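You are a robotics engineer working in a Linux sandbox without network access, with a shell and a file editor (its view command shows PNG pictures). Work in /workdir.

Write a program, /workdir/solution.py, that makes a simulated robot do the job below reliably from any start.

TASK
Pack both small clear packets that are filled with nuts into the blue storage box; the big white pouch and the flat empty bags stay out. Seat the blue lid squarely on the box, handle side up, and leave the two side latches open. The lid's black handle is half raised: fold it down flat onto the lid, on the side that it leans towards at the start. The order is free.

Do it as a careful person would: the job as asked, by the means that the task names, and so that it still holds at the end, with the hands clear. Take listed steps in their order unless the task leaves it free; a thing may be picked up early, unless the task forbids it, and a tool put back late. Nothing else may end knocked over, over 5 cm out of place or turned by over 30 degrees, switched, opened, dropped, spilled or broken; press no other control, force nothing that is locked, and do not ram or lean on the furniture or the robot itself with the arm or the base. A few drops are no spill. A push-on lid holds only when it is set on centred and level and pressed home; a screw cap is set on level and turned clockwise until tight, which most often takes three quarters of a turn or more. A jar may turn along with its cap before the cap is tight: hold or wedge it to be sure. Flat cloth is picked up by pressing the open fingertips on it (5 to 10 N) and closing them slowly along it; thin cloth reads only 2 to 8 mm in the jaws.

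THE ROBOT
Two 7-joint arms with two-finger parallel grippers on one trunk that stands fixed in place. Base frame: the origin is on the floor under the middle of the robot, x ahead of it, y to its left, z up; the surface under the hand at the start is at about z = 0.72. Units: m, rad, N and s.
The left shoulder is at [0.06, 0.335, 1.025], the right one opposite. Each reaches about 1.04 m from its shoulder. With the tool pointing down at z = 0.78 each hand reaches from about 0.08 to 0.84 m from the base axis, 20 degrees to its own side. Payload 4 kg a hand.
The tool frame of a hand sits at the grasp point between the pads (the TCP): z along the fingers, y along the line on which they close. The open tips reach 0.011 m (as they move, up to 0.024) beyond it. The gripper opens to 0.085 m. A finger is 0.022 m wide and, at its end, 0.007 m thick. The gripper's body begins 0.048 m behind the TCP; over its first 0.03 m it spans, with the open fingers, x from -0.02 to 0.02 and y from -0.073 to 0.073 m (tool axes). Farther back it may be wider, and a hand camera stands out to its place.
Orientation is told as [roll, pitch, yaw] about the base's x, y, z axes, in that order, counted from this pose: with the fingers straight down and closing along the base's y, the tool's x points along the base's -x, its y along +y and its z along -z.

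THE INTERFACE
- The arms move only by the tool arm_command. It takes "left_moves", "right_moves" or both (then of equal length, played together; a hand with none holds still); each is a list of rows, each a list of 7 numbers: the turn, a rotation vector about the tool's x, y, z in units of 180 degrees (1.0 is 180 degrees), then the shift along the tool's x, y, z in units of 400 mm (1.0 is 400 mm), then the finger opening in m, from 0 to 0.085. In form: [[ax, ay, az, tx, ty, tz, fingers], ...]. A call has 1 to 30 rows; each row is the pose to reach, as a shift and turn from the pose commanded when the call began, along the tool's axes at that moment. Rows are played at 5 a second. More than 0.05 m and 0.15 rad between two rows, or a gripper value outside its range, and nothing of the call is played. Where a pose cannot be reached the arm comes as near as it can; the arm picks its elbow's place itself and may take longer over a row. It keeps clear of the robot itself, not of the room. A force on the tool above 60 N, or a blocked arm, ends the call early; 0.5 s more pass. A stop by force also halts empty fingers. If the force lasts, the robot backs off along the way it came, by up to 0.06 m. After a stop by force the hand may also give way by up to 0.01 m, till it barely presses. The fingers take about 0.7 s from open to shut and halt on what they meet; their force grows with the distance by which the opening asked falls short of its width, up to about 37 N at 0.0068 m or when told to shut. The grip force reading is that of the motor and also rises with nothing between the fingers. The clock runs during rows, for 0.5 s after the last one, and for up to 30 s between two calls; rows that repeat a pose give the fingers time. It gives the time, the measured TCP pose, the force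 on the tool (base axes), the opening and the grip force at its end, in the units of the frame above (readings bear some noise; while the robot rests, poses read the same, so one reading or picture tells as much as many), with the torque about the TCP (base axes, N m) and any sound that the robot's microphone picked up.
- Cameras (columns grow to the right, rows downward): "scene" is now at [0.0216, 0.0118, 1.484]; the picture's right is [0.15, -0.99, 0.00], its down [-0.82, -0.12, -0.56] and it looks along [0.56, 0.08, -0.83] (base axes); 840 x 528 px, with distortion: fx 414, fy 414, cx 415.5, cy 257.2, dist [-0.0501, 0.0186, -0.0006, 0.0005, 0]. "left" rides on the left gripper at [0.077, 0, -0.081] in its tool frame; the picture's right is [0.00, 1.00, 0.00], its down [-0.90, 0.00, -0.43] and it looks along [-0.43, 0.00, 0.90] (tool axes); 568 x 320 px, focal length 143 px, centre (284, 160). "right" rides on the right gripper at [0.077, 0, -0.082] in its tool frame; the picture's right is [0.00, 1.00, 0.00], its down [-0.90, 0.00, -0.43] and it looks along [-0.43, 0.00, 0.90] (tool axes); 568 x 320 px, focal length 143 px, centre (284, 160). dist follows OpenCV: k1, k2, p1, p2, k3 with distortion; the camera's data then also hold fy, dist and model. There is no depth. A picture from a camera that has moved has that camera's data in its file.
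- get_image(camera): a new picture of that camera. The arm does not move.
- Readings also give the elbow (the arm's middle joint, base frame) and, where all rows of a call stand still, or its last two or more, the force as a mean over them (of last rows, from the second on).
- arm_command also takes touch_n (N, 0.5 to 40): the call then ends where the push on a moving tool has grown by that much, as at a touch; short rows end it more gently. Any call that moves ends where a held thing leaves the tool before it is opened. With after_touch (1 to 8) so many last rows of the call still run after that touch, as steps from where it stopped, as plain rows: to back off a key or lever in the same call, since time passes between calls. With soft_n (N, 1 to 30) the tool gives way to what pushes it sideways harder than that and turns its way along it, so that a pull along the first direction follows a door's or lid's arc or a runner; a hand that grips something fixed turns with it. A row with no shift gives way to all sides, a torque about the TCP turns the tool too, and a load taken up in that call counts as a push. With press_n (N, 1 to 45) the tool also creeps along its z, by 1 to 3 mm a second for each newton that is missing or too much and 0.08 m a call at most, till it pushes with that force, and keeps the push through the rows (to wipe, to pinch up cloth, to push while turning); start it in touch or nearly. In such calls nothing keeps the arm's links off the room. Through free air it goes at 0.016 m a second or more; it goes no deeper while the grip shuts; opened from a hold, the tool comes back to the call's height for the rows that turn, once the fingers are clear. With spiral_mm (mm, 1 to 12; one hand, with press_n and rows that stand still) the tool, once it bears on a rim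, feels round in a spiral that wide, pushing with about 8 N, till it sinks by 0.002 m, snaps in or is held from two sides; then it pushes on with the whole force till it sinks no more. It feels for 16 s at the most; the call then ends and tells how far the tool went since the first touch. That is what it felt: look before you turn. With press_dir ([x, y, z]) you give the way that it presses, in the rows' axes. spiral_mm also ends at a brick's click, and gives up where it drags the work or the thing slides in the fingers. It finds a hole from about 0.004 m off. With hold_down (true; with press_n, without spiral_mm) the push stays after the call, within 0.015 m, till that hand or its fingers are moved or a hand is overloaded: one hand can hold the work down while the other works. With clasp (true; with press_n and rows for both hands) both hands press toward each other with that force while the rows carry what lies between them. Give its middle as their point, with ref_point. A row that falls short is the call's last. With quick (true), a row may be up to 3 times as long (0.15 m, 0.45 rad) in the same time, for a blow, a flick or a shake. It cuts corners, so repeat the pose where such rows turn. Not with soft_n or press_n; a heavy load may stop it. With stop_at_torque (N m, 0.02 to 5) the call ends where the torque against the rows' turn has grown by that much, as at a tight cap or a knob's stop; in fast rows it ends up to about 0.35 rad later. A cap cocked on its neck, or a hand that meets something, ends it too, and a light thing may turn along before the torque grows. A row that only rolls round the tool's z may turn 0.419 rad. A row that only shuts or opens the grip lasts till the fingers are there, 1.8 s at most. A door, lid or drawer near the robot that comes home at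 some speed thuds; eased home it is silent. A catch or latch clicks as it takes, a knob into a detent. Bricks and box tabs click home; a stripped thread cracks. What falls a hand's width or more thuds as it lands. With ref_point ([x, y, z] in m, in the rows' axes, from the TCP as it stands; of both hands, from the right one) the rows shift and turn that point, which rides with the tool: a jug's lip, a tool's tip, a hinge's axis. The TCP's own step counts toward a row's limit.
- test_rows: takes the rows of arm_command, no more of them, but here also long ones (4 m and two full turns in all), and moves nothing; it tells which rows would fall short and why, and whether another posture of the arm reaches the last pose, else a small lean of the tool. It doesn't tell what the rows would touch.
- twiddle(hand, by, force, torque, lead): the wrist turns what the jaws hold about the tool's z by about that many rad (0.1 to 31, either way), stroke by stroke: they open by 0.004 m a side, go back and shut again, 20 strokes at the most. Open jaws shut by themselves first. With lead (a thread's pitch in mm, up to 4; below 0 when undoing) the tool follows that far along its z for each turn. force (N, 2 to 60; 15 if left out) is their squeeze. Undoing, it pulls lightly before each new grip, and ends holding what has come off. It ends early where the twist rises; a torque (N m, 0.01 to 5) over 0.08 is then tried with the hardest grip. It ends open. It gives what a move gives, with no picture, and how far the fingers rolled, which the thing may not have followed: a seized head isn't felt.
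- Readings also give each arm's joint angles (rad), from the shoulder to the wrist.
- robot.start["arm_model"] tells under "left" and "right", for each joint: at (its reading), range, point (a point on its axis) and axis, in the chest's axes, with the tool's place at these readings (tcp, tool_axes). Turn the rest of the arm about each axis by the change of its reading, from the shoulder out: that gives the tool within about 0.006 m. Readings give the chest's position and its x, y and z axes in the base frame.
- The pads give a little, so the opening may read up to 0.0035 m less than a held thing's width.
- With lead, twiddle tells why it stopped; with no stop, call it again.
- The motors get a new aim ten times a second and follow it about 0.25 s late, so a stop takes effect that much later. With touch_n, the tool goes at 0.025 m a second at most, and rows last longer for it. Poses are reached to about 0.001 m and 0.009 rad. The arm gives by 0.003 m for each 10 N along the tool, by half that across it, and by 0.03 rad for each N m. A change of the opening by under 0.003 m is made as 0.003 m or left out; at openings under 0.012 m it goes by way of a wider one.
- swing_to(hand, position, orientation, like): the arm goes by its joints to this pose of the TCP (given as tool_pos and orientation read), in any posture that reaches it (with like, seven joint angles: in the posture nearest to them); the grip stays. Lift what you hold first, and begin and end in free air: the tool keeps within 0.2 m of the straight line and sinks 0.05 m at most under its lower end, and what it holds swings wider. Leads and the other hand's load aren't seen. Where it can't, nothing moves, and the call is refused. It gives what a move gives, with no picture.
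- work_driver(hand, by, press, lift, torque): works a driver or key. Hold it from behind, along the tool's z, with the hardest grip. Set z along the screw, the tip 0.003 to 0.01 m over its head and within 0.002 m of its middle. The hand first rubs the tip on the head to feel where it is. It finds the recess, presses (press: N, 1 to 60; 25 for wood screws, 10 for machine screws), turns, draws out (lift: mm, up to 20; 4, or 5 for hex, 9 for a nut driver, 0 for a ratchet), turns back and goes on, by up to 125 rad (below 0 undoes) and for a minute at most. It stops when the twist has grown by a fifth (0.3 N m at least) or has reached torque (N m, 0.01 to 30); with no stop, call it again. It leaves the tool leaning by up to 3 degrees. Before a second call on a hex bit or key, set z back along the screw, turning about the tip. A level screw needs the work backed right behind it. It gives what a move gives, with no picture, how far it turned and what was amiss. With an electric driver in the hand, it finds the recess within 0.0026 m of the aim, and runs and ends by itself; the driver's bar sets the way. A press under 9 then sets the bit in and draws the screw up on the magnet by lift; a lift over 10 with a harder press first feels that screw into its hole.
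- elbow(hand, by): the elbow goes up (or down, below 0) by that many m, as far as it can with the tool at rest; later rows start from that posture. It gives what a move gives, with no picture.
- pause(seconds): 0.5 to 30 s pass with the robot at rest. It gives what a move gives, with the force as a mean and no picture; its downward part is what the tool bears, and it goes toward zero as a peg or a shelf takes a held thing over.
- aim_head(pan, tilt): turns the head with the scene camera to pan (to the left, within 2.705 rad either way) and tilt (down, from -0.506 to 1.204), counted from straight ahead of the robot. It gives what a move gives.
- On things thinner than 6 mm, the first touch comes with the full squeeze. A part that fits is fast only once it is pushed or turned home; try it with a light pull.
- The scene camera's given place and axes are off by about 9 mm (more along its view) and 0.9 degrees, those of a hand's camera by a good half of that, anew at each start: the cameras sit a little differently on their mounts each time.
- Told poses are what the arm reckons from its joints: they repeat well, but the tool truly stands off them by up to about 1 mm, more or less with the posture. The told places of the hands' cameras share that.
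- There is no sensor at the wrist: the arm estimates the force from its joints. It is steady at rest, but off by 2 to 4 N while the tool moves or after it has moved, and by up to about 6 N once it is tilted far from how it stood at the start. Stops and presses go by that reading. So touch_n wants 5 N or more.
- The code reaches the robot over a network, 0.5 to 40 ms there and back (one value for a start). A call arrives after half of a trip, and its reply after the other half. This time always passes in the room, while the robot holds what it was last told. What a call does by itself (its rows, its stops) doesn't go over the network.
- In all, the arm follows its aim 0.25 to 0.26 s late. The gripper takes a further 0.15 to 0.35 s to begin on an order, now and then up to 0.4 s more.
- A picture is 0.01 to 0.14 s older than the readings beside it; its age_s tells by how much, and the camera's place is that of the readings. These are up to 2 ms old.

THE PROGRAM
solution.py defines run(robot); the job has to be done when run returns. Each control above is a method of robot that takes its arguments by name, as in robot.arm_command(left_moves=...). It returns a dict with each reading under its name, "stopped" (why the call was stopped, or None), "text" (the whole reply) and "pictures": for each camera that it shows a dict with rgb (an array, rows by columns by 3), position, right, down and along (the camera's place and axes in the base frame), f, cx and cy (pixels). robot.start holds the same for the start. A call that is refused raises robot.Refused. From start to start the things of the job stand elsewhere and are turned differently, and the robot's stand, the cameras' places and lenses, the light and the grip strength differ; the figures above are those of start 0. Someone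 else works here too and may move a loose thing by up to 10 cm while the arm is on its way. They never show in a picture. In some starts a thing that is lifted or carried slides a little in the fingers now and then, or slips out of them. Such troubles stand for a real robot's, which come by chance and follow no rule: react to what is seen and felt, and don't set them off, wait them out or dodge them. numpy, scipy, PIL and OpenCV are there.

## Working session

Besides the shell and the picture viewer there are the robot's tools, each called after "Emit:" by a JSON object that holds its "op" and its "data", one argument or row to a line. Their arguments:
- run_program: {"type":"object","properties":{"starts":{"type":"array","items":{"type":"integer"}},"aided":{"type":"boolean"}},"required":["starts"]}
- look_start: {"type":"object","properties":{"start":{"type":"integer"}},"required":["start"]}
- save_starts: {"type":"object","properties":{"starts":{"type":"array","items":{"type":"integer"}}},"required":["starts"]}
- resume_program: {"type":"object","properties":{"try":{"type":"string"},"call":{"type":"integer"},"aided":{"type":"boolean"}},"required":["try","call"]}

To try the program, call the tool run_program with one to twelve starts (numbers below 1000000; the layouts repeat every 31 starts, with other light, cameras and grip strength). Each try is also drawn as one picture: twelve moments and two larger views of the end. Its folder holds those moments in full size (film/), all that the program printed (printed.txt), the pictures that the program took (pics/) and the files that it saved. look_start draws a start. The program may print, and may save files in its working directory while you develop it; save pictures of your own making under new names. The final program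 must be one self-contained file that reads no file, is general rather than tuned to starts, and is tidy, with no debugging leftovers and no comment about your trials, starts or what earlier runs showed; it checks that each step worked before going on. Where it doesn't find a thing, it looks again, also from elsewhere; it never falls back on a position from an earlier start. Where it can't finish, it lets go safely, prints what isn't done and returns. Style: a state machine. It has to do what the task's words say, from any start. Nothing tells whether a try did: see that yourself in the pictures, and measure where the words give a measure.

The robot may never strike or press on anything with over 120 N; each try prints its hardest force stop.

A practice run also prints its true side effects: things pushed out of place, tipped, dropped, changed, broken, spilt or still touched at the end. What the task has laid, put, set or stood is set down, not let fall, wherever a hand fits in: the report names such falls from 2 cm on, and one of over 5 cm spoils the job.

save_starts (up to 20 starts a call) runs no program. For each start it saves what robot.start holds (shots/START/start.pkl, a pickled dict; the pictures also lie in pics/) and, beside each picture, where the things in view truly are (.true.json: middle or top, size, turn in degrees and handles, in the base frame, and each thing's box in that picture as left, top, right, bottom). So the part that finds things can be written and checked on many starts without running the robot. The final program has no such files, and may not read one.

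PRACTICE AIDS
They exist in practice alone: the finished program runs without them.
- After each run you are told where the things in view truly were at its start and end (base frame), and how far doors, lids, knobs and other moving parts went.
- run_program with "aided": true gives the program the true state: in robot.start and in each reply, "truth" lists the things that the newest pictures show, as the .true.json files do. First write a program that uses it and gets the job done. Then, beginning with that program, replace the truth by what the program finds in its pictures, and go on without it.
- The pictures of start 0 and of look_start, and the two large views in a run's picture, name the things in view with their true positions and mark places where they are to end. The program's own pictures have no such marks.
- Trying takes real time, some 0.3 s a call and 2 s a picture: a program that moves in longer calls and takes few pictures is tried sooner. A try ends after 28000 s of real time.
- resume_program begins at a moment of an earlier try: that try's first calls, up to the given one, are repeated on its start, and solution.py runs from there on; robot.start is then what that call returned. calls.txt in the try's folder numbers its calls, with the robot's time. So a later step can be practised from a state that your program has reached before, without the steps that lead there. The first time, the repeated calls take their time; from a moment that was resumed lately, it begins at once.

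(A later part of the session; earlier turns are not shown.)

```bash
cd /workdir; cat src/40_packets.py src/50_planning.py
```

```text
PACKET_HALF = np.array([0.0475, 0.0325, 0.01])    # a packet's x runs along its length
TUB_HEIGHT = 0.055
TUB_RIM = (0.0855, 0.0595, 0.018)

Sighting = namedtuple("Sighting", "place score")


def ramp(value, low, high):
    return np.clip((value - low) / (high - low), 0, 1)


def nuts_and_film(colours, cell, dark):
    """Per pixel, 0 to 1: is it a nut behind film, is it bare film.  dark is the table's level."""
    r, g, b = np.moveaxis(cv2.GaussianBlur(colours, (0, 0), 0.0015 / cell), -1, 0)
    pale = ramp(np.minimum(g, b) / dark, 1.5, 2.0)
    yellow = cv2.morphologyEx(np.maximum(g - b, 0), cv2.MORPH_TOPHAT, np.ones((round(0.06 / cell) | 1,) * 2))
    nuts = ramp(yellow / (b + 10), 0.05, 0.12) * ramp((r - g) / (b + 10), 0.02, 0.06)
    vivid = ramp((g - b) / (b + 10), 0.45, 0.6)    # print, not nuts behind milky film
    return pale * nuts * (1 - vivid) - vivid, pale * ramp(np.abs(r - b) / (b + 10), 0.2, 0.12)


def mean_over(image, inside, outside=None):
    """For each place of the masks on the image: the mean under one, less the mean under the other."""
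    kernel = inside / inside.sum() - (0 if outside is None else outside / outside.sum())
    return cv2.filter2D(image, -1, kernel.astype(np.float32))


def sides(local, half, corner):
    """For each side of a rectangle, the distance outward from it; infinite beyond the side's ends."""
    for axis, sign in itertools.product((0, 1), (-1, 1)):
        yield np.where(np.abs(local[..., 1 - axis]) < half[1 - axis] - corner, sign * local[..., axis] - half[axis], np.inf)


def best_places(rate, size, grid, z, allowed, turns):
    """Slides and turns a template over the grid; rate(local) scores it at every point for one turn."""
    cell = grid[1, 0, 0] - grid[0, 0, 0]
    patch = plane_grid((0, 0), (size, size), cell)
    yaws = np.arange(turns) * np.pi / turns
    score = np.array([rate(patch @ rot(yaw * UP)[:2, :2]) * allowed for yaw in yaws])
    best = score.max(0)
    return [Sighting(flat_pose(*grid[i, j], z, yaws[np.argmax(score[:, i, j])]), best[i, j])
            for i, j in peaks(best, 4, round(0.08 / cell))]


def find_packets(picture, z, centre, half, cell=0.002):
    """Packets near the level z, best first: pale patches of a packet's size with nuts in their middle."""
    grid = plane_grid(centre, np.add(half, 0.08), cell)
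    colours, covered = picture.from_above(grid, z)
    if not covered.any():
        return []
    darkest = cv2.medianBlur(colours, 3).min(-1)
    nuts, film = nuts_and_film(colours, cell, np.percentile(darkest[covered], 30) + 3)
    pale = np.log(darkest + 10)

    def rate(local):
        edges = np.mean([np.tanh(mean_over(pale, (out < 0) & (out > -0.012), (out > 0) & (out < 0.007)) / 0.3)
                         for out in sides(local, PACKET_HALF - 0.002, 0.001)], axis=0)
        depth = -outline_distance(local[..., 0], local[..., 1], *PACKET_HALF[:2], 0.0)
        filled = mean_over(nuts, depth > 0.01) - mean_over(np.abs(nuts), (depth < 0.003) & (depth > -0.008))
        margin = mean_over(film, (depth > 0) & (depth < 0.012))
        return edges * np.tanh(np.maximum(filled, 0) / 0.15) * ramp(margin, 0.1, 0.45)

    return best_places(rate, 0.06, grid, z, covered & np.all(np.abs(grid - centre) <= half, axis=-1), 24)


def find_tub(picture, centre, half=0.25, cell=0.002):
    """The clear tub's best place near centre, from the light line of its rim."""
    grid = plane_grid(centre, (half + 0.11, half + 0.11), cell)
    colours, covered = picture.from_above(grid, TABLE_Z + TUB_HEIGHT)
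    pale = cv2.GaussianBlur(np.log(colours.min(-1) + 10), (0, 0), 0.001 / cell)
    line = ramp(cv2.morphologyEx(pale, cv2.MORPH_TOPHAT, cv2.getStructuringElement(cv2.MORPH_ELLIPSE, (7, 7))), 0.03, 0.12)

    def rate(local):
        out = outline_distance(local[..., 0], local[..., 1], *TUB_RIM)
        return mean_over(line, (out < 0) & (out > -0.004), (np.abs(out + 0.002) > 0.004) & (np.abs(out + 0.002) < 0.008))

    return best_places(rate, 0.11, grid, TABLE_Z, covered & np.all(np.abs(grid - centre) <= half, axis=-1), 90)[0]


def nuts_in_box(picture, box, cell=0.003):
    """The area of nuts that shows in the box, as a share of a packet's area."""
    grid = plane_grid((0, 0), BOX_FOOT[:2], cell)
    colours = picture.colours(picture.project(apply(box, np.dstack([grid, np.full(grid.shape[:2], 0.02)]))))
    nuts = nuts_and_film(colours, cell, np.percentile(colours.min(-1), 20) + 3)[0]
    return np.maximum(nuts, 0).sum() * cell ** 2 / (4 * PACKET_HALF[0] * PACKET_HALF[1])


def bare_spot(picture):
    """The middle of a clear patch of table, as wide as the lid and close to both arms."""
    cell, middle = 0.005, np.array([0.42, -0.04])
    grid = plane_grid(middle, (0.26, 0.4), cell)
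    colours, covered = picture.from_above(grid, TABLE_Z)
    shade = np.log(cv2.medianBlur(colours, 5) + 10)
    bare = covered & (np.abs(shade - np.median(shade[covered], axis=0)).max(-1) < 0.4)
    disc = np.linalg.norm(plane_grid((0, 0), (0.17, 0.17), cell), axis=-1) < 0.165
    score = cv2.filter2D(bare.astype(np.float32), -1, (disc / disc.sum()).astype(np.float32))
    score -= np.linalg.norm((grid - middle) * [1.0, 0.4], axis=-1)
    return grid[np.unravel_index(np.argmax(score), score.shape)]


# ---------------------------------------------------------------- planning

WIDE = 0.085               # openings of the fingers
PACKET_OPENING = 0.076
PACKET_RELEASE = 0.055
HANDLE_OPENING = 0.03
MIN_SLACK = 0.012          # how far from full stretch an arm stays
MIN_ROLL_ROOM = 0.3        # how far from its stop a wrist stays
BOX_FLOOR = 0.005
BOX_LATCHES = (0.168, 0.036, 0.005)
SEAT_HEIGHT = 0.113        # of the seated lid's foot above the box's foot

Grip = namedtuple("Grip", "cost hand held target")    # held: the thing's pose in the tool's frame


def tip_reach(opening):
    """How far the fingertips stand out beyond the TCP."""
    return np.interp(opening, [0.0, 0.03, 0.05, 0.085], [0.024, 0.023, 0.0195, 0.011])


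def block_edges(low, high, step=0.018):
    axes = [np.linspace(a, b, int((b - a) / step) + 2) for a, b in zip(low, high)]
    points = np.array(list(itertools.product(*axes)))
    return points[np.sum((points == low) | (points == high), axis=1) >= 2]


def hand_points(opening):
    """Points on the edges of blocks that hold the hand, in the tool's frame."""
    blocks = [(-0.018, 0.018, opening / 2 + 0.03, -0.045, -0.02),                    # the fingers' links
              (-0.02, 0.02, 0.065 + 1.6 * opening ** 2, -0.095, -0.045),             # knuckles
              (-0.042, 0.042, 0.033, -0.14, -0.088),                                 # body
              (-0.058, -0.03, 0.025, -0.125, -0.081),                                # camera clamp
              (0.06, 0.105, 0.022, -0.125, -0.073),                                  # camera
              (-0.046, 0.075, 0.045, -0.22, -0.135)]                                 # wrist
    fingers = block_edges((-0.011, -opening / 2 - 0.009, -0.02), (0.011, opening / 2 + 0.009, tip_reach(opening)), 0.008)
    return np.vstack([fingers] + [block_edges((x0, -y, z0), (x1, y, z1)) for x0, x1, y, z0, z1 in blocks])


def wall_clearance(place, points, rim, height, lip, taper, ears=None):
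    """The least distance of a set of points from an open container's walls and the ears at its rim."""
    x, y, z = np.moveaxis(apply(inverse(place), points), -1, 0)
    narrowing = lip + taper * np.clip(1 - z / height, 0, 1)
    inside = -outline_distance(x, y, rim[0] - narrowing, rim[1] - narrowing, 0.016)
    outside = np.minimum(outline_distance(x, y, *rim), outline_distance(x, y, *(ears or rim)))
    aside, above = np.maximum(inside, outside), z - height
    return np.where(above > 0, np.hypot(above, np.maximum(aside, 0)), aside).min(-1)


def box_clearance(box, points):
    return wall_clearance(box, points, BOX_RIM, BOX_HEIGHT, 0.01, 0.0155, BOX_LATCHES)


def tub_clearance(tub, points):
    return np.inf if tub is None else wall_clearance(tub, points, TUB_RIM, TUB_HEIGHT, 0.005, 0.009)


def level_shifts(half, step):
    shifts = plane_grid((0, 0), half, step).reshape(-1, 2)
    return np.column_stack([shifts, np.zeros(len(shifts))])


def within_limits(hand, T):
    return hand.slack(T) > MIN_SLACK and hand.roll_room(T) > MIN_ROLL_ROOM


def least_tilt(hand, make_pose, slack=MIN_SLACK):
    """The first pose make_pose(tilt) that the hand reaches."""
    for tilt in np.radians(np.arange(0, 66, 2.5)):
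        if hand.slack(make_pose(tilt)) > slack:
            return make_pose(tilt)
    raise Trouble(f"a place is out of the {hand.side} hand's reach")


def plan_packet_grip(hand, packet, box, tub, offset):
    """The tool's pose that pinches a packet, offset from its middle towards the camera; across it where there is room."""
    body = hand_points(PACKET_OPENING) + [0.0, 0.0, tip_reach(0.0) - tip_reach(PACKET_OPENING)]
    shifts = level_shifts((0.018, 0.018), 0.006)
    options = []
    for askew, tilt in itertools.product(np.radians(np.arange(0, 360, 15)), np.radians(np.arange(-15, 41, 5))):
        azimuth = yaw_of(packet) + askew
        axes = leaning(azimuth, tilt)
        aside = offset * np.cos(wrap(askew, np.pi)) ** 2 * heading(azimuth)
        T = pose(np.append(packet[:2, 3] + aside, TABLE_Z + 0.011 * abs(np.sin(tilt))) - tip_reach(0.0) * axes[:, 2], axes)
        if within_limits(hand, T):
            options.append((abs(tilt) + 0.3 * (tilt < 0) + 0.2 * abs(hand.roll(T) - np.pi) + 1.5 * abs(wrap(askew, np.pi)), T))
    best_cost, best = np.inf, None
    for cost, T in sorted(options, key=lambda option: option[0]):
        if cost < best_cost:
            points = apply(T, body) + shifts[:, None]
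            tight = np.maximum(0.014 - box_clearance(box, points), 0) + np.maximum(0.008 - tub_clearance(tub, points), 0)
            costs = cost + 40 * np.linalg.norm(shifts, axis=1) + 150 * tight
            if costs.min() < best_cost:
                best_cost, best = costs.min(), shifted(T, shifts[np.argmin(costs)])
    if best is None:
        raise Trouble("a packet is out of reach")
    return best


def plan_release(hand, box, held, floor):
    """Brings a held packet as close as can be to the height floor in the box; gives the height left and the tool's pose."""
    body = hand_points(PACKET_RELEASE)
    packet = apply(held, block_edges(-PACKET_HALF, PACKET_HALF, 0.04))
    spots = level_shifts((0.07, 0.04), 0.01) @ box[:3, :3].T
    best_cost, best = np.inf, (np.inf, None)
    for tilt, swing in itertools.product(np.radians(np.arange(0, 61, 5)), np.radians(np.arange(-75, 76, 15))):
        axes = leaning(hand.bearing(box[:3, 3]) + swing, tilt)
        for fall in np.arange(0, 0.07, 0.004):
            cost = fall + 0.015 * tilt + 0.002 * abs(swing)
            if cost > best_cost:
                break
            T = pose(np.append(box[:2, 3], floor + PACKET_HALF[2] + fall) - axes @ held[:3, 3], axes)
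            if min(apply(T, body)[:, 2].min() + 0.002, apply(T, packet)[:, 2].min() + 0.012) < floor:
                continue
            shifts = spots[hand.slack(T, spots) > MIN_SLACK]
            shifts = shifts[box_clearance(box, apply(T, packet) + shifts[:, None]) > 0.003]
            if len(shifts):
                clearance = box_clearance(box, apply(T, body) + shifts[:, None])
                costs = cost + 0.6 * np.maximum(0.015 - clearance, 0) + 0.03 * np.linalg.norm(shifts, axis=1)
                costs[clearance < 0.005] = np.inf
                if costs.min() < best_cost:
                    best_cost, best = costs.min(), (fall, shifted(T, shifts[np.argmin(costs)]))
    return best


@functools.lru_cache(maxsize=4)
def handle_grips(angle):
    """Poses of the tool in the lid's frame that grip the handle's bar, each with a cost, the cheapest first."""
    body, grips = hand_points(HANDLE_OPENING), []
    for tilt in np.radians(np.arange(0, 61, 5)):
        for azimuth, flip in itertools.product(np.radians(np.arange(0, 360 if tilt else 1, 10)), (-1, 1)):
            z = np.append(np.sin(tilt) * heading(azimuth), -np.cos(tilt))
            y = flip * unit(np.cross([1.0, 0.0, 0.0], z))
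            axes = np.column_stack([np.cross(y, z), y, z])
            for depth, along in itertools.product((0.006, 0.012), (0.0, -0.015 * np.sign(z[0]))):
                T = pose(handle_point(angle, along) - depth * z, axes)
                camera_height = apply(T, [0.077, 0.0, -0.081])[2]
                if camera_height > 0.09 and apply(T, body)[:, 2].min() > LID_HEIGHT + 0.001:
                    awkward = 0.2 * abs(z[1]) + 40 * (depth - 0.006) + 25 * abs(along)
                    grips.append((tilt + awkward - 2 * (camera_height - 0.13), T))
    return sorted(grips, key=lambda grip: grip[0])


def plan_lid_grip(hands, lid, angle, box, targets):
    """The best way to take the lid by its handle and set it down at one of the targets; its cost is infinite if none is."""
    body, best = hand_points(HANDLE_OPENING), Grip(np.inf, None, None, None)
    approach = np.vstack([body, body - [0, 0, 0.04]])
    for (cost, grip), hand, target in itertools.product(handle_grips(angle), hands, targets):
        if cost > best.cost:
            break
        start, end = lid @ grip, target @ grip
        slack = hand.slack(end, 0.03 * UP)    # some of it is used up if the lid turns in the fingers
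        if slack > MIN_SLACK and within_limits(hand, start) and within_limits(hand, end):
            cost += 0.06 * abs(hand.turn(start, end)) + 4 * max(0.03 - hand.slack(start), 0) + 6 * max(0.05 - slack, 0)
            if cost < best.cost and box_clearance(box, apply(start, approach)) > 0.012:
                best = Grip(cost, hand, inverse(grip), target)
    return best


def seats_on(box):
    return [box @ flat_pose(0, 0, SEAT_HEIGHT, yaw) for yaw in (0, np.pi)]


def way_out(lid, box):
    """The least level shift after which the lid can rise clear of the box's rim and latches."""
    if lid[2, 3] > TABLE_Z + 0.08:
        return np.zeros(3)
    rim = apply(at_height(lid, TABLE_Z + BOX_HEIGHT), LID.rings[-1])
    shifts = level_shifts((0.08, 0.08), 0.01)
    tight = np.maximum(0.015 - box_clearance(box, rim + shifts[:, None]), 0)
    return shifts[np.argmin(np.linalg.norm(shifts, axis=1) + 20 * tight + 0.2 * shifts[:, 0])]


def fingertips_on(point, azimuth, tilt):
    """The tool's pose at which the shut fingertips bear on a point from above."""
    axes = leaning(azimuth, tilt)
    bearing_point = [-0.011 * min(tilt / 0.5, 1.0) * 0.7, 0.0, tip_reach(0.0)]
    return pose(point - axes @ bearing_point, axes)
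```

```bash
cd /workdir; cat src/60_scene.py
```

```text
# ---------------------------------------------------------------- keeping track

class Scene:
    """What is known of box, lid and handle.  The lid's +y is the side to which the handle leant at first."""

    TABLE = ((0.66, 0.0), (0.44, 0.55))    # middle and half size of the area that is searched
    SHAPES = {"box": BOX, "lid": LID}
    STANDING = {"box": [0.03, 0.03, 0.001, 0.002, 0.002, 0.2], "lid": [0.03, 0.03, 0.002, 0.012, 0.012, 0.2]}
    PERCHED = [0.03, 0.03, 0.03, 0.15, 0.15, 0.2]

    def __init__(self, rig):
        self.rig, self.tracker = rig, Tracker()
        self.known = set()
        self.handle = None

    @property
    def box(self):
        return self.tracker.poses["box"]

    @property
    def lid(self):
        return self.tracker.poses["lid"]

    def picture(self, camera):
        return self.tracker.aim(self.rig.picture(camera))

    def look_at(self, hand, point, roll=np.pi, distance=0.12):
        """A picture from the hand's camera, with the point near its middle and clear of the fingers."""
        bearing = hand.bearing(point)

        def view(tilt):
            axes = tool_axes(bearing + hand.sign * (roll + hand.ROLL_STOP), tilt * heading(bearing))
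            T = pose(point - axes @ [0.03, 0.0, distance], axes)
            return at_height(T, max(T[2, 3], point[2] + 0.75 * distance, 0.89))

        hand.travel(least_tilt(hand, view, 0.02))
        return self.picture(hand.side)

    def overviews(self):
        """Pictures of the table, each from another place."""
        for hand in self.rig.hands:
            hand.park()
        yield self.picture("scene")
        for hand in self.rig.hands:
            for x in (0.5, 0.8):
                yield self.look_at(hand, np.array([x, 0.15 * hand.sign, TABLE_Z]), distance=0.26)
            hand.park()

    def plausible(self, fit):
        """An outline alone could be the box's rim, so the lid also has to show its handle."""
        return fit.support > 0.45 and (fit.name == "box" or handle_angle([fit.picture], fit.place)[1] > 0.15)

    def candidates(self, picture, name, area):
        """Groups of fits, the likelier places first."""
        shape, old = self.SHAPES[name], self.tracker.poses[name]
        levels = [(TABLE_Z, self.STANDING[name])]
        if name == "lid":
            levels += [(TABLE_Z + height, self.PERCHED) for height in (SEAT_HEIGHT, 0.04, 0.08)]
        if name in self.known:
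            spread = self.PERCHED if old[2, 3] > TABLE_Z + 0.01 else self.STANDING[name]
            still = self.tracker.fit(picture, name, shape, reach=0.02)
            nudge = self.tracker.fit(picture, name, shape, old, spread, reach=0.02)
            yield [nudge if nudge.support > still.support + 0.08 else still]
        for z, spread in levels:
            guesses = [guess @ flat_pose(0, 0, 0, np.pi * (abs(wrap(yaw_of(guess) - yaw_of(old))) > np.pi / 2))
                       for guess in search_blue(picture, shape, z, *area)]
            yield [self.tracker.fit(picture, name, shape, guess, spread, reach=0.02) for guess in guesses]

    def locate(self, picture, name, area=None):
        """Finds box or lid in a picture, by default near its last place; returns whether it was found."""
        best = None
        for fits in self.candidates(picture, name, area or (self.tracker.poses[name][:2, 3], (0.14, 0.14))):
            for fit in sorted(fits, key=lambda fit: -fit.support):
                if fit.support > (best.support + 0.08 if best else 0) and self.plausible(fit):
                    best = fit
            if best and best.support > 0.7:
                break
        if best is None:
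            return False
        if name == "lid" and name not in self.known and handle_angle([picture], best.place)[0] > np.pi / 2:
            best = self.tracker.fit(picture, name, LID, best.place @ flat_pose(0, 0, 0, np.pi), self.STANDING[name])
        self.tracker.accept(best)
        self.known.add(name)
        if name == "lid":
            self.handle = handle_angle([picture], self.lid)[0]
        return True

    def update(self, picture, name):
        """Finds a thing again; returns how far its rim has moved."""
        before = self.tracker.poses[name]
        if not self.locate(picture, name):
            raise Trouble(f"the {name} is not where it was")
        distance, angle = gap(before, self.tracker.poses[name])
        return distance + 0.12 * angle

    def top(self, name):
        return apply(self.tracker.poses[name], [0, 0, self.SHAPES[name].sizes[0][3]])

    def inspect(self, hand, name, aslant=False):
        """Measures box or lid from two sides, which also shows how the hand's camera sits.
        With aslant, a third view across the handle shows how high its bar stands."""
        views = [(np.zeros(3), 2.0), (np.zeros(3), 3.9)]
        if aslant:
            across = self.lid[:3, 1] * np.sign(self.lid[:3, 1] @ (hand.shoulder - self.lid[:3, 3]))
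            roll = hand.roll(pose(self.top(name) + 0.14 * across, tool_axes(yaw_of(self.lid))))
            views.append((0.14 * across, np.pi + wrap(roll - np.pi, np.pi)))
        pictures = []
        for shift, roll in sorted(views, key=lambda view: view[1]):
            pictures.append(self.look_at(hand, self.top(name) + shift, roll))
            self.update(pictures[-1], name)
        if name == "lid":
            self.handle = handle_angle([self.tracker.aim(picture) for picture in pictures], self.lid)[0]

    def measure_held_lid(self, hand, held):
        """The lid's pose in the tool's frame.  Each camera sees only part of it, so either may take the lead."""
        pictures, trials = [self.picture(hand.side), self.picture("scene")], []
        for order in (pictures, pictures[::-1]):
            tracker, support = copy.deepcopy(self.tracker), 0.0
            tracker.expect("lid", hand.tool @ held, [0.008, 0.008, 0.008, 0.1, 0.1, 0.05])
            for picture in order:
                fit = tracker.fit(picture, "lid", LID, reach=0.006 if support else 0.02)
                if fit.support > 0.25:
                    tracker.accept(fit)
                    support += fit.support
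            trials.append((support, tracker))
        support, tracker = max(trials, key=lambda trial: trial[0])
        if support < 0.45:
            raise Trouble("the lid is not in the hand as it should be")
        self.tracker = tracker
        return inverse(hand.tool) @ self.lid

    def lid_up(self):
        """Whether the lid lies as high as only the box can hold it."""
        return self.lid[2, 3] > TABLE_Z + 0.08

    def lid_seated(self):
        """Whether the lid's foot is below the box's rim all round, which it is only when it sits square."""
        return np.abs(apply(self.lid, LID.rings[-1])[:, 2] - TABLE_Z - SEAT_HEIGHT).max() < 0.004
```

```bash
cd /workdir; cat src/70_job.py
```

```text
# ---------------------------------------------------------------- the job

class State(Enum):
    SURVEY = auto()
    MEASURE_BOX = auto()
    PICK_PACKET = auto()
    PACK_PACKET = auto()
    CHECK_BOX = auto()
    PICK_LID = auto()
    REST_LID = auto()
    SEAT_LID = auto()
    CHECK_LID = auto()
    LEAN_HANDLE = auto()
    FOLD_HANDLE = auto()
    RECOVER = auto()
    GIVE_UP = auto()
    DONE = auto()


Load = namedtuple("Load", "name hand held origin")    # origin: the tool's pose when it took the thing


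class Job:
    """The state machine: each state is a method that returns the next state."""

    PACKETS = 2
    SURE = 0.7                     # score from which a sighting is a packet beyond doubt
    MAX_FALL = 0.046
    CARRY_Z = TABLE_Z + 0.18       # of the lid's foot
    FLAT, LEANING, STEEP = np.radians([8, 50, 66])    # angles of the handle
    MAX_FOLDS = 5
    MAX_TROUBLES = 12
    MAX_STEPS = 90

    def __init__(self, robot):
        self.rig = Rig(robot)
        self.scene = Scene(self.rig)
        self.load = self.packet = self.lid_target = self.overview = None
        self.dead_ends = []
        self.carried = self.packed = self.folds = self.troubles = 0
        self.box_measured = self.lid_rested = self.seated = False

    def run(self):
        state = State.SURVEY
        self.rig.call("aim_head", pan=0.0, tilt=0.85)
        for step in itertools.count():
            try:
                state = getattr(self, state.name.lower())()
            except Trouble as trouble:
                print(f"{state.name}: {trouble}")
                self.troubles += 1
                state = State.RECOVER
            if state is State.DONE:
                return
            if self.troubles > self.MAX_TROUBLES or step > self.MAX_STEPS:
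                state = State.GIVE_UP

    @property
    def box_hand(self):
        """The hand that is nearer to the box."""
        return min(self.rig.hands, key=lambda hand: np.linalg.norm(self.scene.box[:3, 3] - hand.shoulder))

    def use(self, hand):
        """Takes the other hand out of the way."""
        for other in self.rig.hands:
            if other is not hand:
                other.park()

    def loose_packets(self, picture, z, area, least_score):
        """Packets outside the box, the nearest to it first; a place where none was found counts for less."""
        found = []
        for place, score in find_packets(picture, z, *area):
            score -= 0.15 * sum(gap(place, other)[0] < 0.03 for other in self.dead_ends)
            distance = outline_distance(*apply(inverse(self.scene.box), place[:3, 3])[:2], *BOX_FOOT)
            if score > least_score and distance > 0:
                found.append((distance + (score < self.SURE), place))
        return [place for _, place in sorted(found, key=lambda entry: entry[0])]

    def survey(self):
        """Finds the things, from other places if need be, and picks the next piece of work."""
        scene, missing, packets = self.scene, {"box", "lid"}, []
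        all_packed = self.packed >= self.PACKETS
        for picture in scene.overviews():
            if picture.camera == "scene":
                self.overview = picture
            if "lid" in missing and scene.locate(picture, "lid", scene.TABLE):
                missing -= {"lid", "box"} if scene.lid_up() else {"lid"}
            before = scene.box
            if "box" in missing and scene.locate(picture, "box", scene.TABLE):
                missing.remove("box")
                self.box_measured &= gap(before, scene.box)[0] < 0.003
            packets = packets or self.loose_packets(picture, TABLE_Z + 0.02, scene.TABLE, self.SURE if all_packed else 0.55)
            if not missing and (packets or all_packed or not self.box_measured):
                break
        if missing:
            raise Trouble(f"the {' and the '.join(sorted(missing))} cannot be found")
        if scene.lid_up():
            return State.CHECK_LID
        if not self.box_measured:
            return State.MEASURE_BOX
        if packets:
            self.packet = packets[0]
            return State.PICK_PACKET
        if all_packed:
            return State.PICK_LID
        if self.carried > self.packed:    # a packet that is nowhere outside may have slipped into the box
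            return State.CHECK_BOX
        raise Trouble("a packet cannot be found")

    def measure_box(self):
        self.use(self.box_hand)
        self.box_hand.opening = WIDE
        self.scene.inspect(self.box_hand, "box")
        self.box_measured = True
        return State.SURVEY

    # -- the packets

    @property
    def packet_floor(self):
        """The height on which the next packet will lie."""
        return TABLE_Z + BOX_FLOOR + 0.012 * min(self.packed, 1)

    def packet_grip(self, hand, tub):
        """Grips the packet as near its middle as still lets the hand set it down in the box."""
        packet, box = at_height(self.packet, TABLE_Z + PACKET_HALF[2] - 0.003), self.scene.box
        for offset in (0.006, 0.02, 0.032):
            grip = plan_packet_grip(hand, packet, box, tub, offset)
            held = inverse(grip) @ packet
            if plan_release(hand, box, held, self.packet_floor)[0] < 0.015:
                break
        return grip, held

    @staticmethod
    def holds_packet(hand):
        return hand.reading("grip_width") > 0.0015

    def pick_packet(self):
        hand, spot = self.box_hand, self.packet[:2, 3]
        tub, score = find_tub(self.overview, spot)
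        tub = tub if score > 0.38 else None
        in_tub = tub is not None and outline_distance(*apply(inverse(tub), self.packet[:3, 3])[:2], *TUB_RIM) < 0
        self.use(hand)
        hand.opening = PACKET_OPENING
        hand.travel(shifted(self.packet_grip(hand, tub)[0], 0.085 * UP))
        seen = self.loose_packets(self.scene.picture(hand.side), TABLE_Z + (0.025 if in_tub else 0.01), (spot, (0.03, 0.03)), 0.35)
        if not seen:
            self.dead_ends.append(self.packet)
            raise Trouble("the packet is not where it was")
        self.packet = seen[0]
        grip, held = self.packet_grip(hand, tub)
        hand.travel(shifted(grip, 0.085 * UP))
        hand.go(shifted(grip, 0.06 * UP))
        growth = (tip_reach(0.0) - tip_reach(PACKET_OPENING)) * grip[:3, 2]    # of the fingers as they shut
        hand.feel(shifted(grip, growth - 0.003 * UP))
        height = hand.tool[2, 3] - growth[2] - grip[2, 3]
        if height > 0.03:
            raise Trouble("the hand met something above the packet")
        hand.go(shifted(grip, (max(height, 0) + 0.002) * UP))
        hand.grip(0.0)
        self.load = Load("packet", hand, held, hand.tool)
        hand.go(shifted(hand.tool, 0.04 * UP), stride=0.01)
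        hand.go(at_height(hand.tool, hand.TRAVEL_Z), stride=0.025)
        if not self.holds_packet(hand):
            raise Trouble("the packet did not come along")
        self.carried += 1
        return State.PACK_PACKET

    def packet_release(self):
        fall, release = plan_release(self.load.hand, self.scene.box, self.load.held, self.packet_floor)
        if fall > self.MAX_FALL:
            raise Trouble("the hand cannot reach down into the box")
        return release

    def pack_packet(self):
        hand, scene = self.load.hand, self.scene
        scene.update(scene.look_at(hand, scene.top("box")), "box")
        if not self.holds_packet(hand):
            raise Trouble("the packet was lost on the way")
        release = self.packet_release()
        hand.go(at_height(release, hand.TRAVEL_Z), at_height(release, hand.TRAVEL_Z - 0.03))
        hand.feel(release)
        if hand.tool[2, 3] > release[2, 3] + 0.015:
            raise Trouble("the way into the box was not free")
        hand.grip(PACKET_RELEASE)
        self.load = None
        hand.go(shifted(hand.tool, 0.03 * UP), stride=0.01)
        hand.go(at_height(hand.tool, hand.TRAVEL_Z))
        return State.CHECK_BOX

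    def check_box(self):
        """Counts a packet as packed, if the box has stayed in its place and nuts are to be seen in it."""
        hand, scene = self.box_hand, self.scene
        hand.opening = WIDE
        picture = scene.look_at(hand, scene.top("box"))
        if scene.update(picture, "box") > 0.02:
            raise Trouble("the box has moved")
        if nuts_in_box(picture, scene.box) < 0.01:
            raise Trouble("no packet is to be seen in the box")
        self.packed += 1
        return State.SURVEY

    # -- the lid

    def lid_plan(self, hands):
        """Straight onto the box where one grip suits both ends, else by way of a rest on the table."""
        lid, angle, box = self.scene.lid, self.scene.handle, self.scene.box
        direct = plan_lid_grip(hands, lid, angle, box, [] if self.scene.lid_up() else seats_on(box))
        if direct.cost < (np.inf if self.lid_rested else 0.6):
            return direct
        plans = [direct._replace(cost=direct.cost + 0.5)]
        for seat in seats_on(box):
            rest = flat_pose(*bare_spot(self.overview), TABLE_Z, yaw_of(seat))
            first = plan_lid_grip(hands, lid, angle, box, [rest])
            second = plan_lid_grip(self.rig.hands, rest, angle, box, [seat])
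            plans.append(first._replace(cost=max(first.cost, second.cost) + 0.3 * min(first.cost, second.cost)))
        best = min(plans, key=lambda plan: plan.cost)
        if np.isinf(best.cost):
            raise Trouble("the lid's handle is out of reach")
        return best

    def holds_lid(self, hand):
        return 0.005 < hand.reading("grip_width") < 0.016

    def grip_handle(self, hand, grip):
        hand.go(nudged(grip, [0, 0, -0.035, 0, 0, 0]))
        hand.feel(grip)
        if gap(hand.tool, grip)[0] > 0.005:
            raise Trouble("the hand met something on its way to the handle")
        hand.grip(0.0)
        if not self.holds_lid(hand):
            raise Trouble("the handle is not between the fingers")
        self.load = Load("lid", hand, inverse(hand.tool) @ self.scene.lid, hand.tool)

    def pick_lid(self):
        scene = self.scene
        hand = self.lid_plan(self.rig.hands).hand
        self.use(hand)
        hand.opening = WIDE
        scene.inspect(hand, "lid")
        hand.opening = HANDLE_OPENING
        for _ in range(3):
            plan, angle = self.lid_plan([hand]), scene.handle
            hand.travel(nudged(scene.lid @ inverse(plan.held), [0, 0, -0.06, 0, 0, 0]))
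            if scene.update(scene.picture(hand.side), "lid") < 0.008:
                scene.handle = angle
                break
        self.grip_handle(hand, scene.lid @ inverse(plan.held))
        self.lid_target, self.seated = plan.target, False
        clear = shifted(hand.tool, 0.03 * UP + way_out(scene.lid, scene.box))
        hand.go(shifted(hand.tool, 0.03 * UP), clear, stride=0.01)
        hand.go(shifted(clear, max(self.CARRY_Z - scene.lid[2, 3] - 0.03, 0) * UP), stride=0.02)
        self.measure_load()
        return State.SEAT_LID if plan.target[2, 3] > TABLE_Z + 0.05 else State.REST_LID

    def measure_load(self):
        if not self.holds_lid(self.load.hand):
            raise Trouble("the lid slipped out of the fingers")
        self.load = self.load._replace(held=self.scene.measure_held_lid(self.load.hand, self.load.held))

    def holding_at(self, place, height=0.0):
        """The tool's pose that holds the lid so high above a place."""
        return shifted(place, height * UP) @ inverse(self.load.held)

    def carry_lid(self, place):
        hand = self.load.hand
        hand.go(self.holding_at(at_height(place, self.CARRY_Z)), stride=0.024, level=True)
        self.measure_load()

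    def release_lid(self):
        hand = self.load.hand
        self.scene.tracker.expect("lid", hand.tool @ self.load.held, [0.005, 0.005, 0.005, 0.03, 0.03, 0.03])
        hand.grip(HANDLE_OPENING)
        self.load = None
        hand.go(nudged(hand.tool, [0, 0, -0.05, 0, 0, 0]), stride=0.015)

    def rest_lid(self):
        """Sets the lid on the table, turned like the box, where the other grip can take it."""
        hand = self.load.hand
        self.carry_lid(self.lid_target)
        hand.go(self.holding_at(self.lid_target, 0.06), stride=0.02)
        hand.feel(self.holding_at(self.lid_target, -0.001))
        if (hand.tool @ self.load.held)[2, 3] > TABLE_Z + 0.015:
            raise Trouble("something is in the way where the lid should rest")
        self.release_lid()
        self.lid_rested = True
        return State.SURVEY

    def seat_lid(self):
        hand, seat, hover = self.load.hand, self.lid_target, 0.018
        self.lid_rested = False
        self.carry_lid(seat)
        for _ in range(4):
            if hand.slack(self.holding_at(seat, hover)) < 0.006:
                raise Trouble("the lid has turned too far in the fingers")
            hand.go(self.holding_at(seat, hover), stride=0.01)
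            self.measure_load()
            seat = min(seats_on(self.scene.box), key=lambda place: gap(place, seat)[1])
            distance, angle = gap(self.scene.lid, shifted(seat, hover * UP))
            if distance < 0.0015 and angle < 0.012:
                break
        hand.feel(self.holding_at(seat, hover), self.holding_at(seat, -0.002), stride=0.003)
        self.measure_load()
        if not self.scene.lid_seated():
            self.box_measured = False
            raise Trouble("the lid did not go down over the rim")
        self.release_lid()
        return State.CHECK_LID

    def check_lid(self):
        hand = self.box_hand
        self.use(hand)
        hand.opening = WIDE
        self.scene.tracker.expect("lid", self.scene.lid, [0.005, 0.005, 0.005, 0.03, 0.03, 0.03])
        self.scene.inspect(hand, "lid", aslant=self.folds > 0)
        self.seated = self.scene.lid_seated()
        if not self.seated:
            return State.PICK_LID
        if self.scene.handle > self.STEEP:
            return State.LEAN_HANDLE
        if self.scene.handle > self.FLAT * (2 if self.folds > 1 else 1):
            return State.FOLD_HANDLE if self.folds < self.MAX_FOLDS else State.GIVE_UP
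        hand.park()
        return State.DONE

    def lean_handle(self):
        """A handle too steep to be pressed down is gripped and led back to the side it came from."""
        scene = self.scene
        arc = [scene.lid @ pose(handle_point(angle) - handle_point(self.LEANING))
               for angle in np.linspace(scene.handle, self.LEANING, 6)]
        cost, hand, held, _ = plan_lid_grip(self.rig.hands, arc[0], self.LEANING, scene.box, arc[-1:])
        if np.isinf(cost):
            raise Trouble("the lid's handle is out of reach")
        grips = [place @ inverse(held) for place in arc]
        self.use(hand)
        hand.opening = HANDLE_OPENING
        hand.travel(nudged(grips[0], [0, 0, -0.06, 0, 0, 0]))
        self.grip_handle(hand, grips[0])
        hand.feel(*grips[1:], force=20.0)
        self.load = self.load._replace(held=inverse(hand.tool) @ scene.lid)
        self.release_lid()
        return State.CHECK_LID

    def fold_handle(self):
        """Shut fingertips press the bar down along its arc; each new try presses a little deeper."""
        hand, lid = self.box_hand, self.scene.lid
        bars = apply(lid, handle_point(np.linspace(self.scene.handle, 0, 8))) + BAR_RADIUS * UP
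        bearing = hand.bearing(bars[-1])
        farthest = max(bars, key=lambda bar: np.linalg.norm(bar[:2] - hand.shoulder[:2]))
        axes = least_tilt(hand, lambda tilt: fingertips_on(farthest + 0.01 * UP, bearing, tilt))[:3, :3]
        arc = [fingertips_on(bar, bearing, np.arccos(-axes[2, 2])) for bar in bars]
        hand.grip(0.0)
        hand.travel(shifted(arc[0], 0.02 * UP))
        self.folds += 1
        firmness = min(self.folds, 3)
        hand.feel(*arc, shifted(arc[-1], -0.003 * firmness * UP), force=13.0 * firmness)
        hand.go(shifted(hand.tool, 0.04 * UP), stride=0.015)
        return State.CHECK_LID

    # -- trouble

    def let_go(self):
        """Sets what is still held back where it was taken, and opens the hands."""
        load = self.load
        if load:
            hand = load.hand
            if load.name == "lid" and self.holds_lid(hand):
                hand.go(at_height(hand.tool, max(hand.tool[2, 3], hand.TRAVEL_Z)), stride=0.02)
                hand.go(at_height(load.origin, hand.TRAVEL_Z), stride=0.024, level=True)
                hand.feel(load.origin)
                self.release_lid()
            elif load.name == "packet":
                hand.go(at_height(hand.tool, hand.TRAVEL_Z))
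                if self.holds_packet(hand):
                    hand.travel(shifted(load.origin, 0.04 * UP))
                    hand.feel(load.origin)
                    hand.grip(WIDE)
            self.load = None

    def recover(self):
        self.let_go()
        return State.SURVEY

    def give_up(self):
        try:
            self.let_go()
            for hand in self.rig.hands:
                hand.park()
        except Trouble as trouble:
            print(f"GIVE_UP: {trouble}")
        undone = [f"{self.PACKETS - self.packed} packet(s) not packed"] * (self.packed < self.PACKETS)
        undone += ["lid not seated"] * (not self.seated) + ["handle not folded"]
        print("Not done:", ", ".join(undone))
        return State.DONE


def run(robot):
    Job(robot).run()
```

```bash
cd /workdir; cat dev/t15.py; cat dev/debug.py; cat dev/ed.py; cat build.sh; ls runs | tail -30; cat summ.py
```

```text
exec(open('/workdir/dev/lib.py').read())
from multiprocessing import Pool
def lidpose(r):
    T={t['name']:t for t in r.truth}; lid=true_pose(r.truth,'lid'); lid=at_height(lid,0.72)
    h=np.array(T['storage box handle']['centre'])
    if apply(inverse(lid),h)[1]<0: lid=lid@flat_pose(0,0,0,np.pi)
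    return lid
def f(s):
    r=FakeRobot(s); j=Job(r)
    try: box=true_pose(r.truth,'box'); lid=lidpose(r)
    except KeyError: return s,'hidden'
    globals()['bare_spot']=lambda p:np.array([0.42,-0.02])
    j.scene.tracker.poses.update(box=box,lid=lid); out=[]
    for ang in (51,55):
        j.scene.handle=np.radians(ang); t0=time.time()
        try:
            p=j.lid_plan(j.rig.hands); G=inverse(p.held)
            out.append('%5s %s c%.2f tilt %2.0f zy %5.2f along %5.3f slack %.3f %.3f turn %4.1f %.1fs'%(p.hand.side,'seat' if p.target[2,3]>0.8 else 'rest',p.cost,np.degrees(tilt_of(G)),G[1,2],apply(G,[0,0,0.008])[0],p.hand.slack(lid@G),p.hand.slack(p.target@G),p.hand.turn(lid@G,p.target@G),time.time()-t0))
        except Trouble as e: out.append(str(e))
    return s,' | '.join(out)
with Pool(2) as P:
    for s,o in P.map(f,range(31)): print(s,o)


# ======================= development wrapper =======================
import pickle, time
np.set_printoptions(precision=4, suppress=True, linewidth=170)
TRUTH = {}
def _truth(reply):
    t = reply.get('truth')
    if t:
        for x in (t['things'] if isinstance(t, dict) else t):
            TRUTH[x['name']] = x
        TRUTH['_all'] = t['things'] if isinstance(t, dict) else t
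def _true_pose(name):
    t = TRUTH.get('storage box' if name == 'box' else 'storage box lid')
    if not t: return None
    return flat_pose(*t['centre'][:2], TABLE_Z if name == 'box' else t['centre'][2] - 0.01, np.radians(t['yaw']))
def _desc(T): return '(%.3f %.3f %.4f y%.1f t%.1f)' % (*T[:3, 3], np.degrees(yaw_of(T)), np.degrees(tilt_of(T)))
_N = [0]
_call = Rig.call
def call(self, name, **kw):
    before = self.last.get(kw.get('hand', '') + '_joint angles')
    r = _call(self, name, **kw); _N[0] += 1; _truth(r)
    if name == 'arm_command':
        side = 'left' if 'left_moves' in kw else 'right'
        if r['stopped'] or 'touch_n' in kw or r[side + '_grasp_force'] > 0.2:
            print('   #%d %s %s F=%s w=%.4f g=%.1f stop=%s' % (_N[0], side, _desc(self.hands[side == 'right'].tool), np.round(r[side + '_contact_force'], 1), r[side + '_grip_width'], r[side + '_grasp_force'], str(r['stopped'])[8:260].replace('the force on the tool changed by as much as was asked','TOUCH')))
        j = np.array(r[side + '_joint angles']); lim = np.array([3.054, 2.199, 3.054, 2.53, 3.054, 2.042, 3.054])
        if (lim - np.abs(j)).min() < 0.15 or j[5] < 0.15 or j[1] < 0 or 'out of reach' in r['text']:
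            print('   #%d JOINTS %s' % (_N[0], side), np.round(j, 2), 'elbow', np.round(r[side + '_elbow'], 2), _desc(self.hands[side == 'right'].tool), [l[60:170] for l in r['text'].splitlines() if 'out of reach' in l])
        for k in r:
            if 'sound' in k and r[k]: print('   #%d sound' % _N[0], r[k])
    if name == 'swing_to': print('SWING #%d' % _N[0], kw['hand'], np.round(before, 2), '->', np.round(r[kw['hand'] + '_joint angles'], 2), r['stopped'])
    return r
Rig.call = call
_accept = Tracker.accept
def accept(self, fit):
    _accept(self, fit); G = _true_pose(fit.name); T = fit.place
    print('   #%d %s %s sup %.2f %s' % (_N[0], fit.picture.camera, fit.name, fit.support, _desc(T)), '' if G is None else 'err %.1f %.1f %.1f y%.1f' % (*(1000 * (T[:3, 3] - G[:3, 3])), np.degrees(wrap(yaw_of(T) - yaw_of(G), np.pi))))
Tracker.accept = accept
def _log(name, fmt):
    f = globals()[name]
    def g(*a, **k):
        r = f(*a, **k); print('   #%d %s' % (_N[0], name), fmt(r)); return r
    globals()[name] = g
_log('nuts_in_box', lambda r: np.round(r, 3))
_log('find_tub', lambda r: (_desc(r.place), round(float(r.score), 2)))
_log('find_packets', lambda r: [(_desc(p.place), round(float(p.score), 2)) for p in r if p.score > 0.3])
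def _state(s):
    f = getattr(Job, s.name.lower())
    def g(self):
        h = TRUTH.get('storage box handle', {}).get('now')
        print('#%d t=%.0f %s' % (_N[0], self.rig.last['t'], s.name), 'handle %s/%s' % (None if self.scene.handle is None else round(np.degrees(self.scene.handle)), h), [(t['centre']) for t in TRUTH.get('_all', []) if t['name'] == 'nut packet'])
        return f(self)
    setattr(Job, s.name.lower(), g)
for s in State:
    if s is not State.DONE: _state(s)
_lp = Job.lid_plan
def lid_plan(self, hands):
    p = _lp(self, hands); print('   plan', p.hand.side, 'cost %.2f' % p.cost, 'grip', _desc(self.scene.lid @ inverse(p.held)), 'to', _desc(p.target)); return p
Job.lid_plan = lid_plan
_pk = Job.pack_packet
def pack_packet(self):
    f, T = plan_release(self.load.hand, self.scene.box, self.load.held, self.packet_floor); print('   release fall %.3f' % f, T is not None and _desc(T), 'held', self.load.held[:3, 3]); return _pk(self)
Job.pack_packet = pack_packet
_run = run
def run(robot):
    import io, contextlib, traceback
    buf = io.StringIO(); t0 = time.process_time()
    with contextlib.redirect_stdout(buf):
        try: _truth(robot.start); _run(robot)
        except Exception: traceback.print_exc(file=buf)
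    text = buf.getvalue(); open('log.txt', 'w').write(text)
    print('\n'.join(l for l in text.splitlines() if l[:1] not in '# ')[-1200:]); print('calls', _N[0], 'cpu %.0f' % (time.process_time() - t0))
def edit(p, *pairs):
    s=open(p).read()
    for a,b in pairs:
        assert s.count(a)==1, (p, a, s.count(a))
        s=s.replace(a,b)
    open(p,'w').write(s)
#!/bin/bash
cd /workdir; cat src/[0-9]*.py > solution.py; [ "$1" = dev ] && cat dev/debug.py >> solution.py; python -m py_compile solution.py && wc -l solution.py
014_start13
014_start27
014_start5
014_start6
015_start12
015_start18
015_start27
015_start3
015_start5
015_start6
016_start31
016_start32
016_start33
016_start35
016_start38
016_start39
016_start40
016_start42
016_start44
016_start45
016_start46
016_start47
017_start39
018_start44
019_start32
019_start35
019_start39
019_start44
019_start6
020_start5
import json,glob,pickle
for s in range(31):
    T={}
    for c in ['scene','left','right']:
        for t in json.load(open(f'shots/{s}/pics/000_{c}.true.json'))['things']:
            T[(t['name'],tuple(t.get('centre',[])))]=t
    st=pickle.load(open(f'shots/{s}/start.pkl','rb'))
    print('---',s,st['left_tool_pos'],st['right_tool_pos'],st['head pan, tilt'],st['chest position'])
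    for k in sorted(T):
        t=T[k]
        if 'zip' in t['name']: continue
        print('  ',t['name'],t['centre'],t.get('size',''),t.get('yaw',''),t.get('tilt',''),t.get('foot_top_z',''),t.get('now',''),t.get('axis',''))
```

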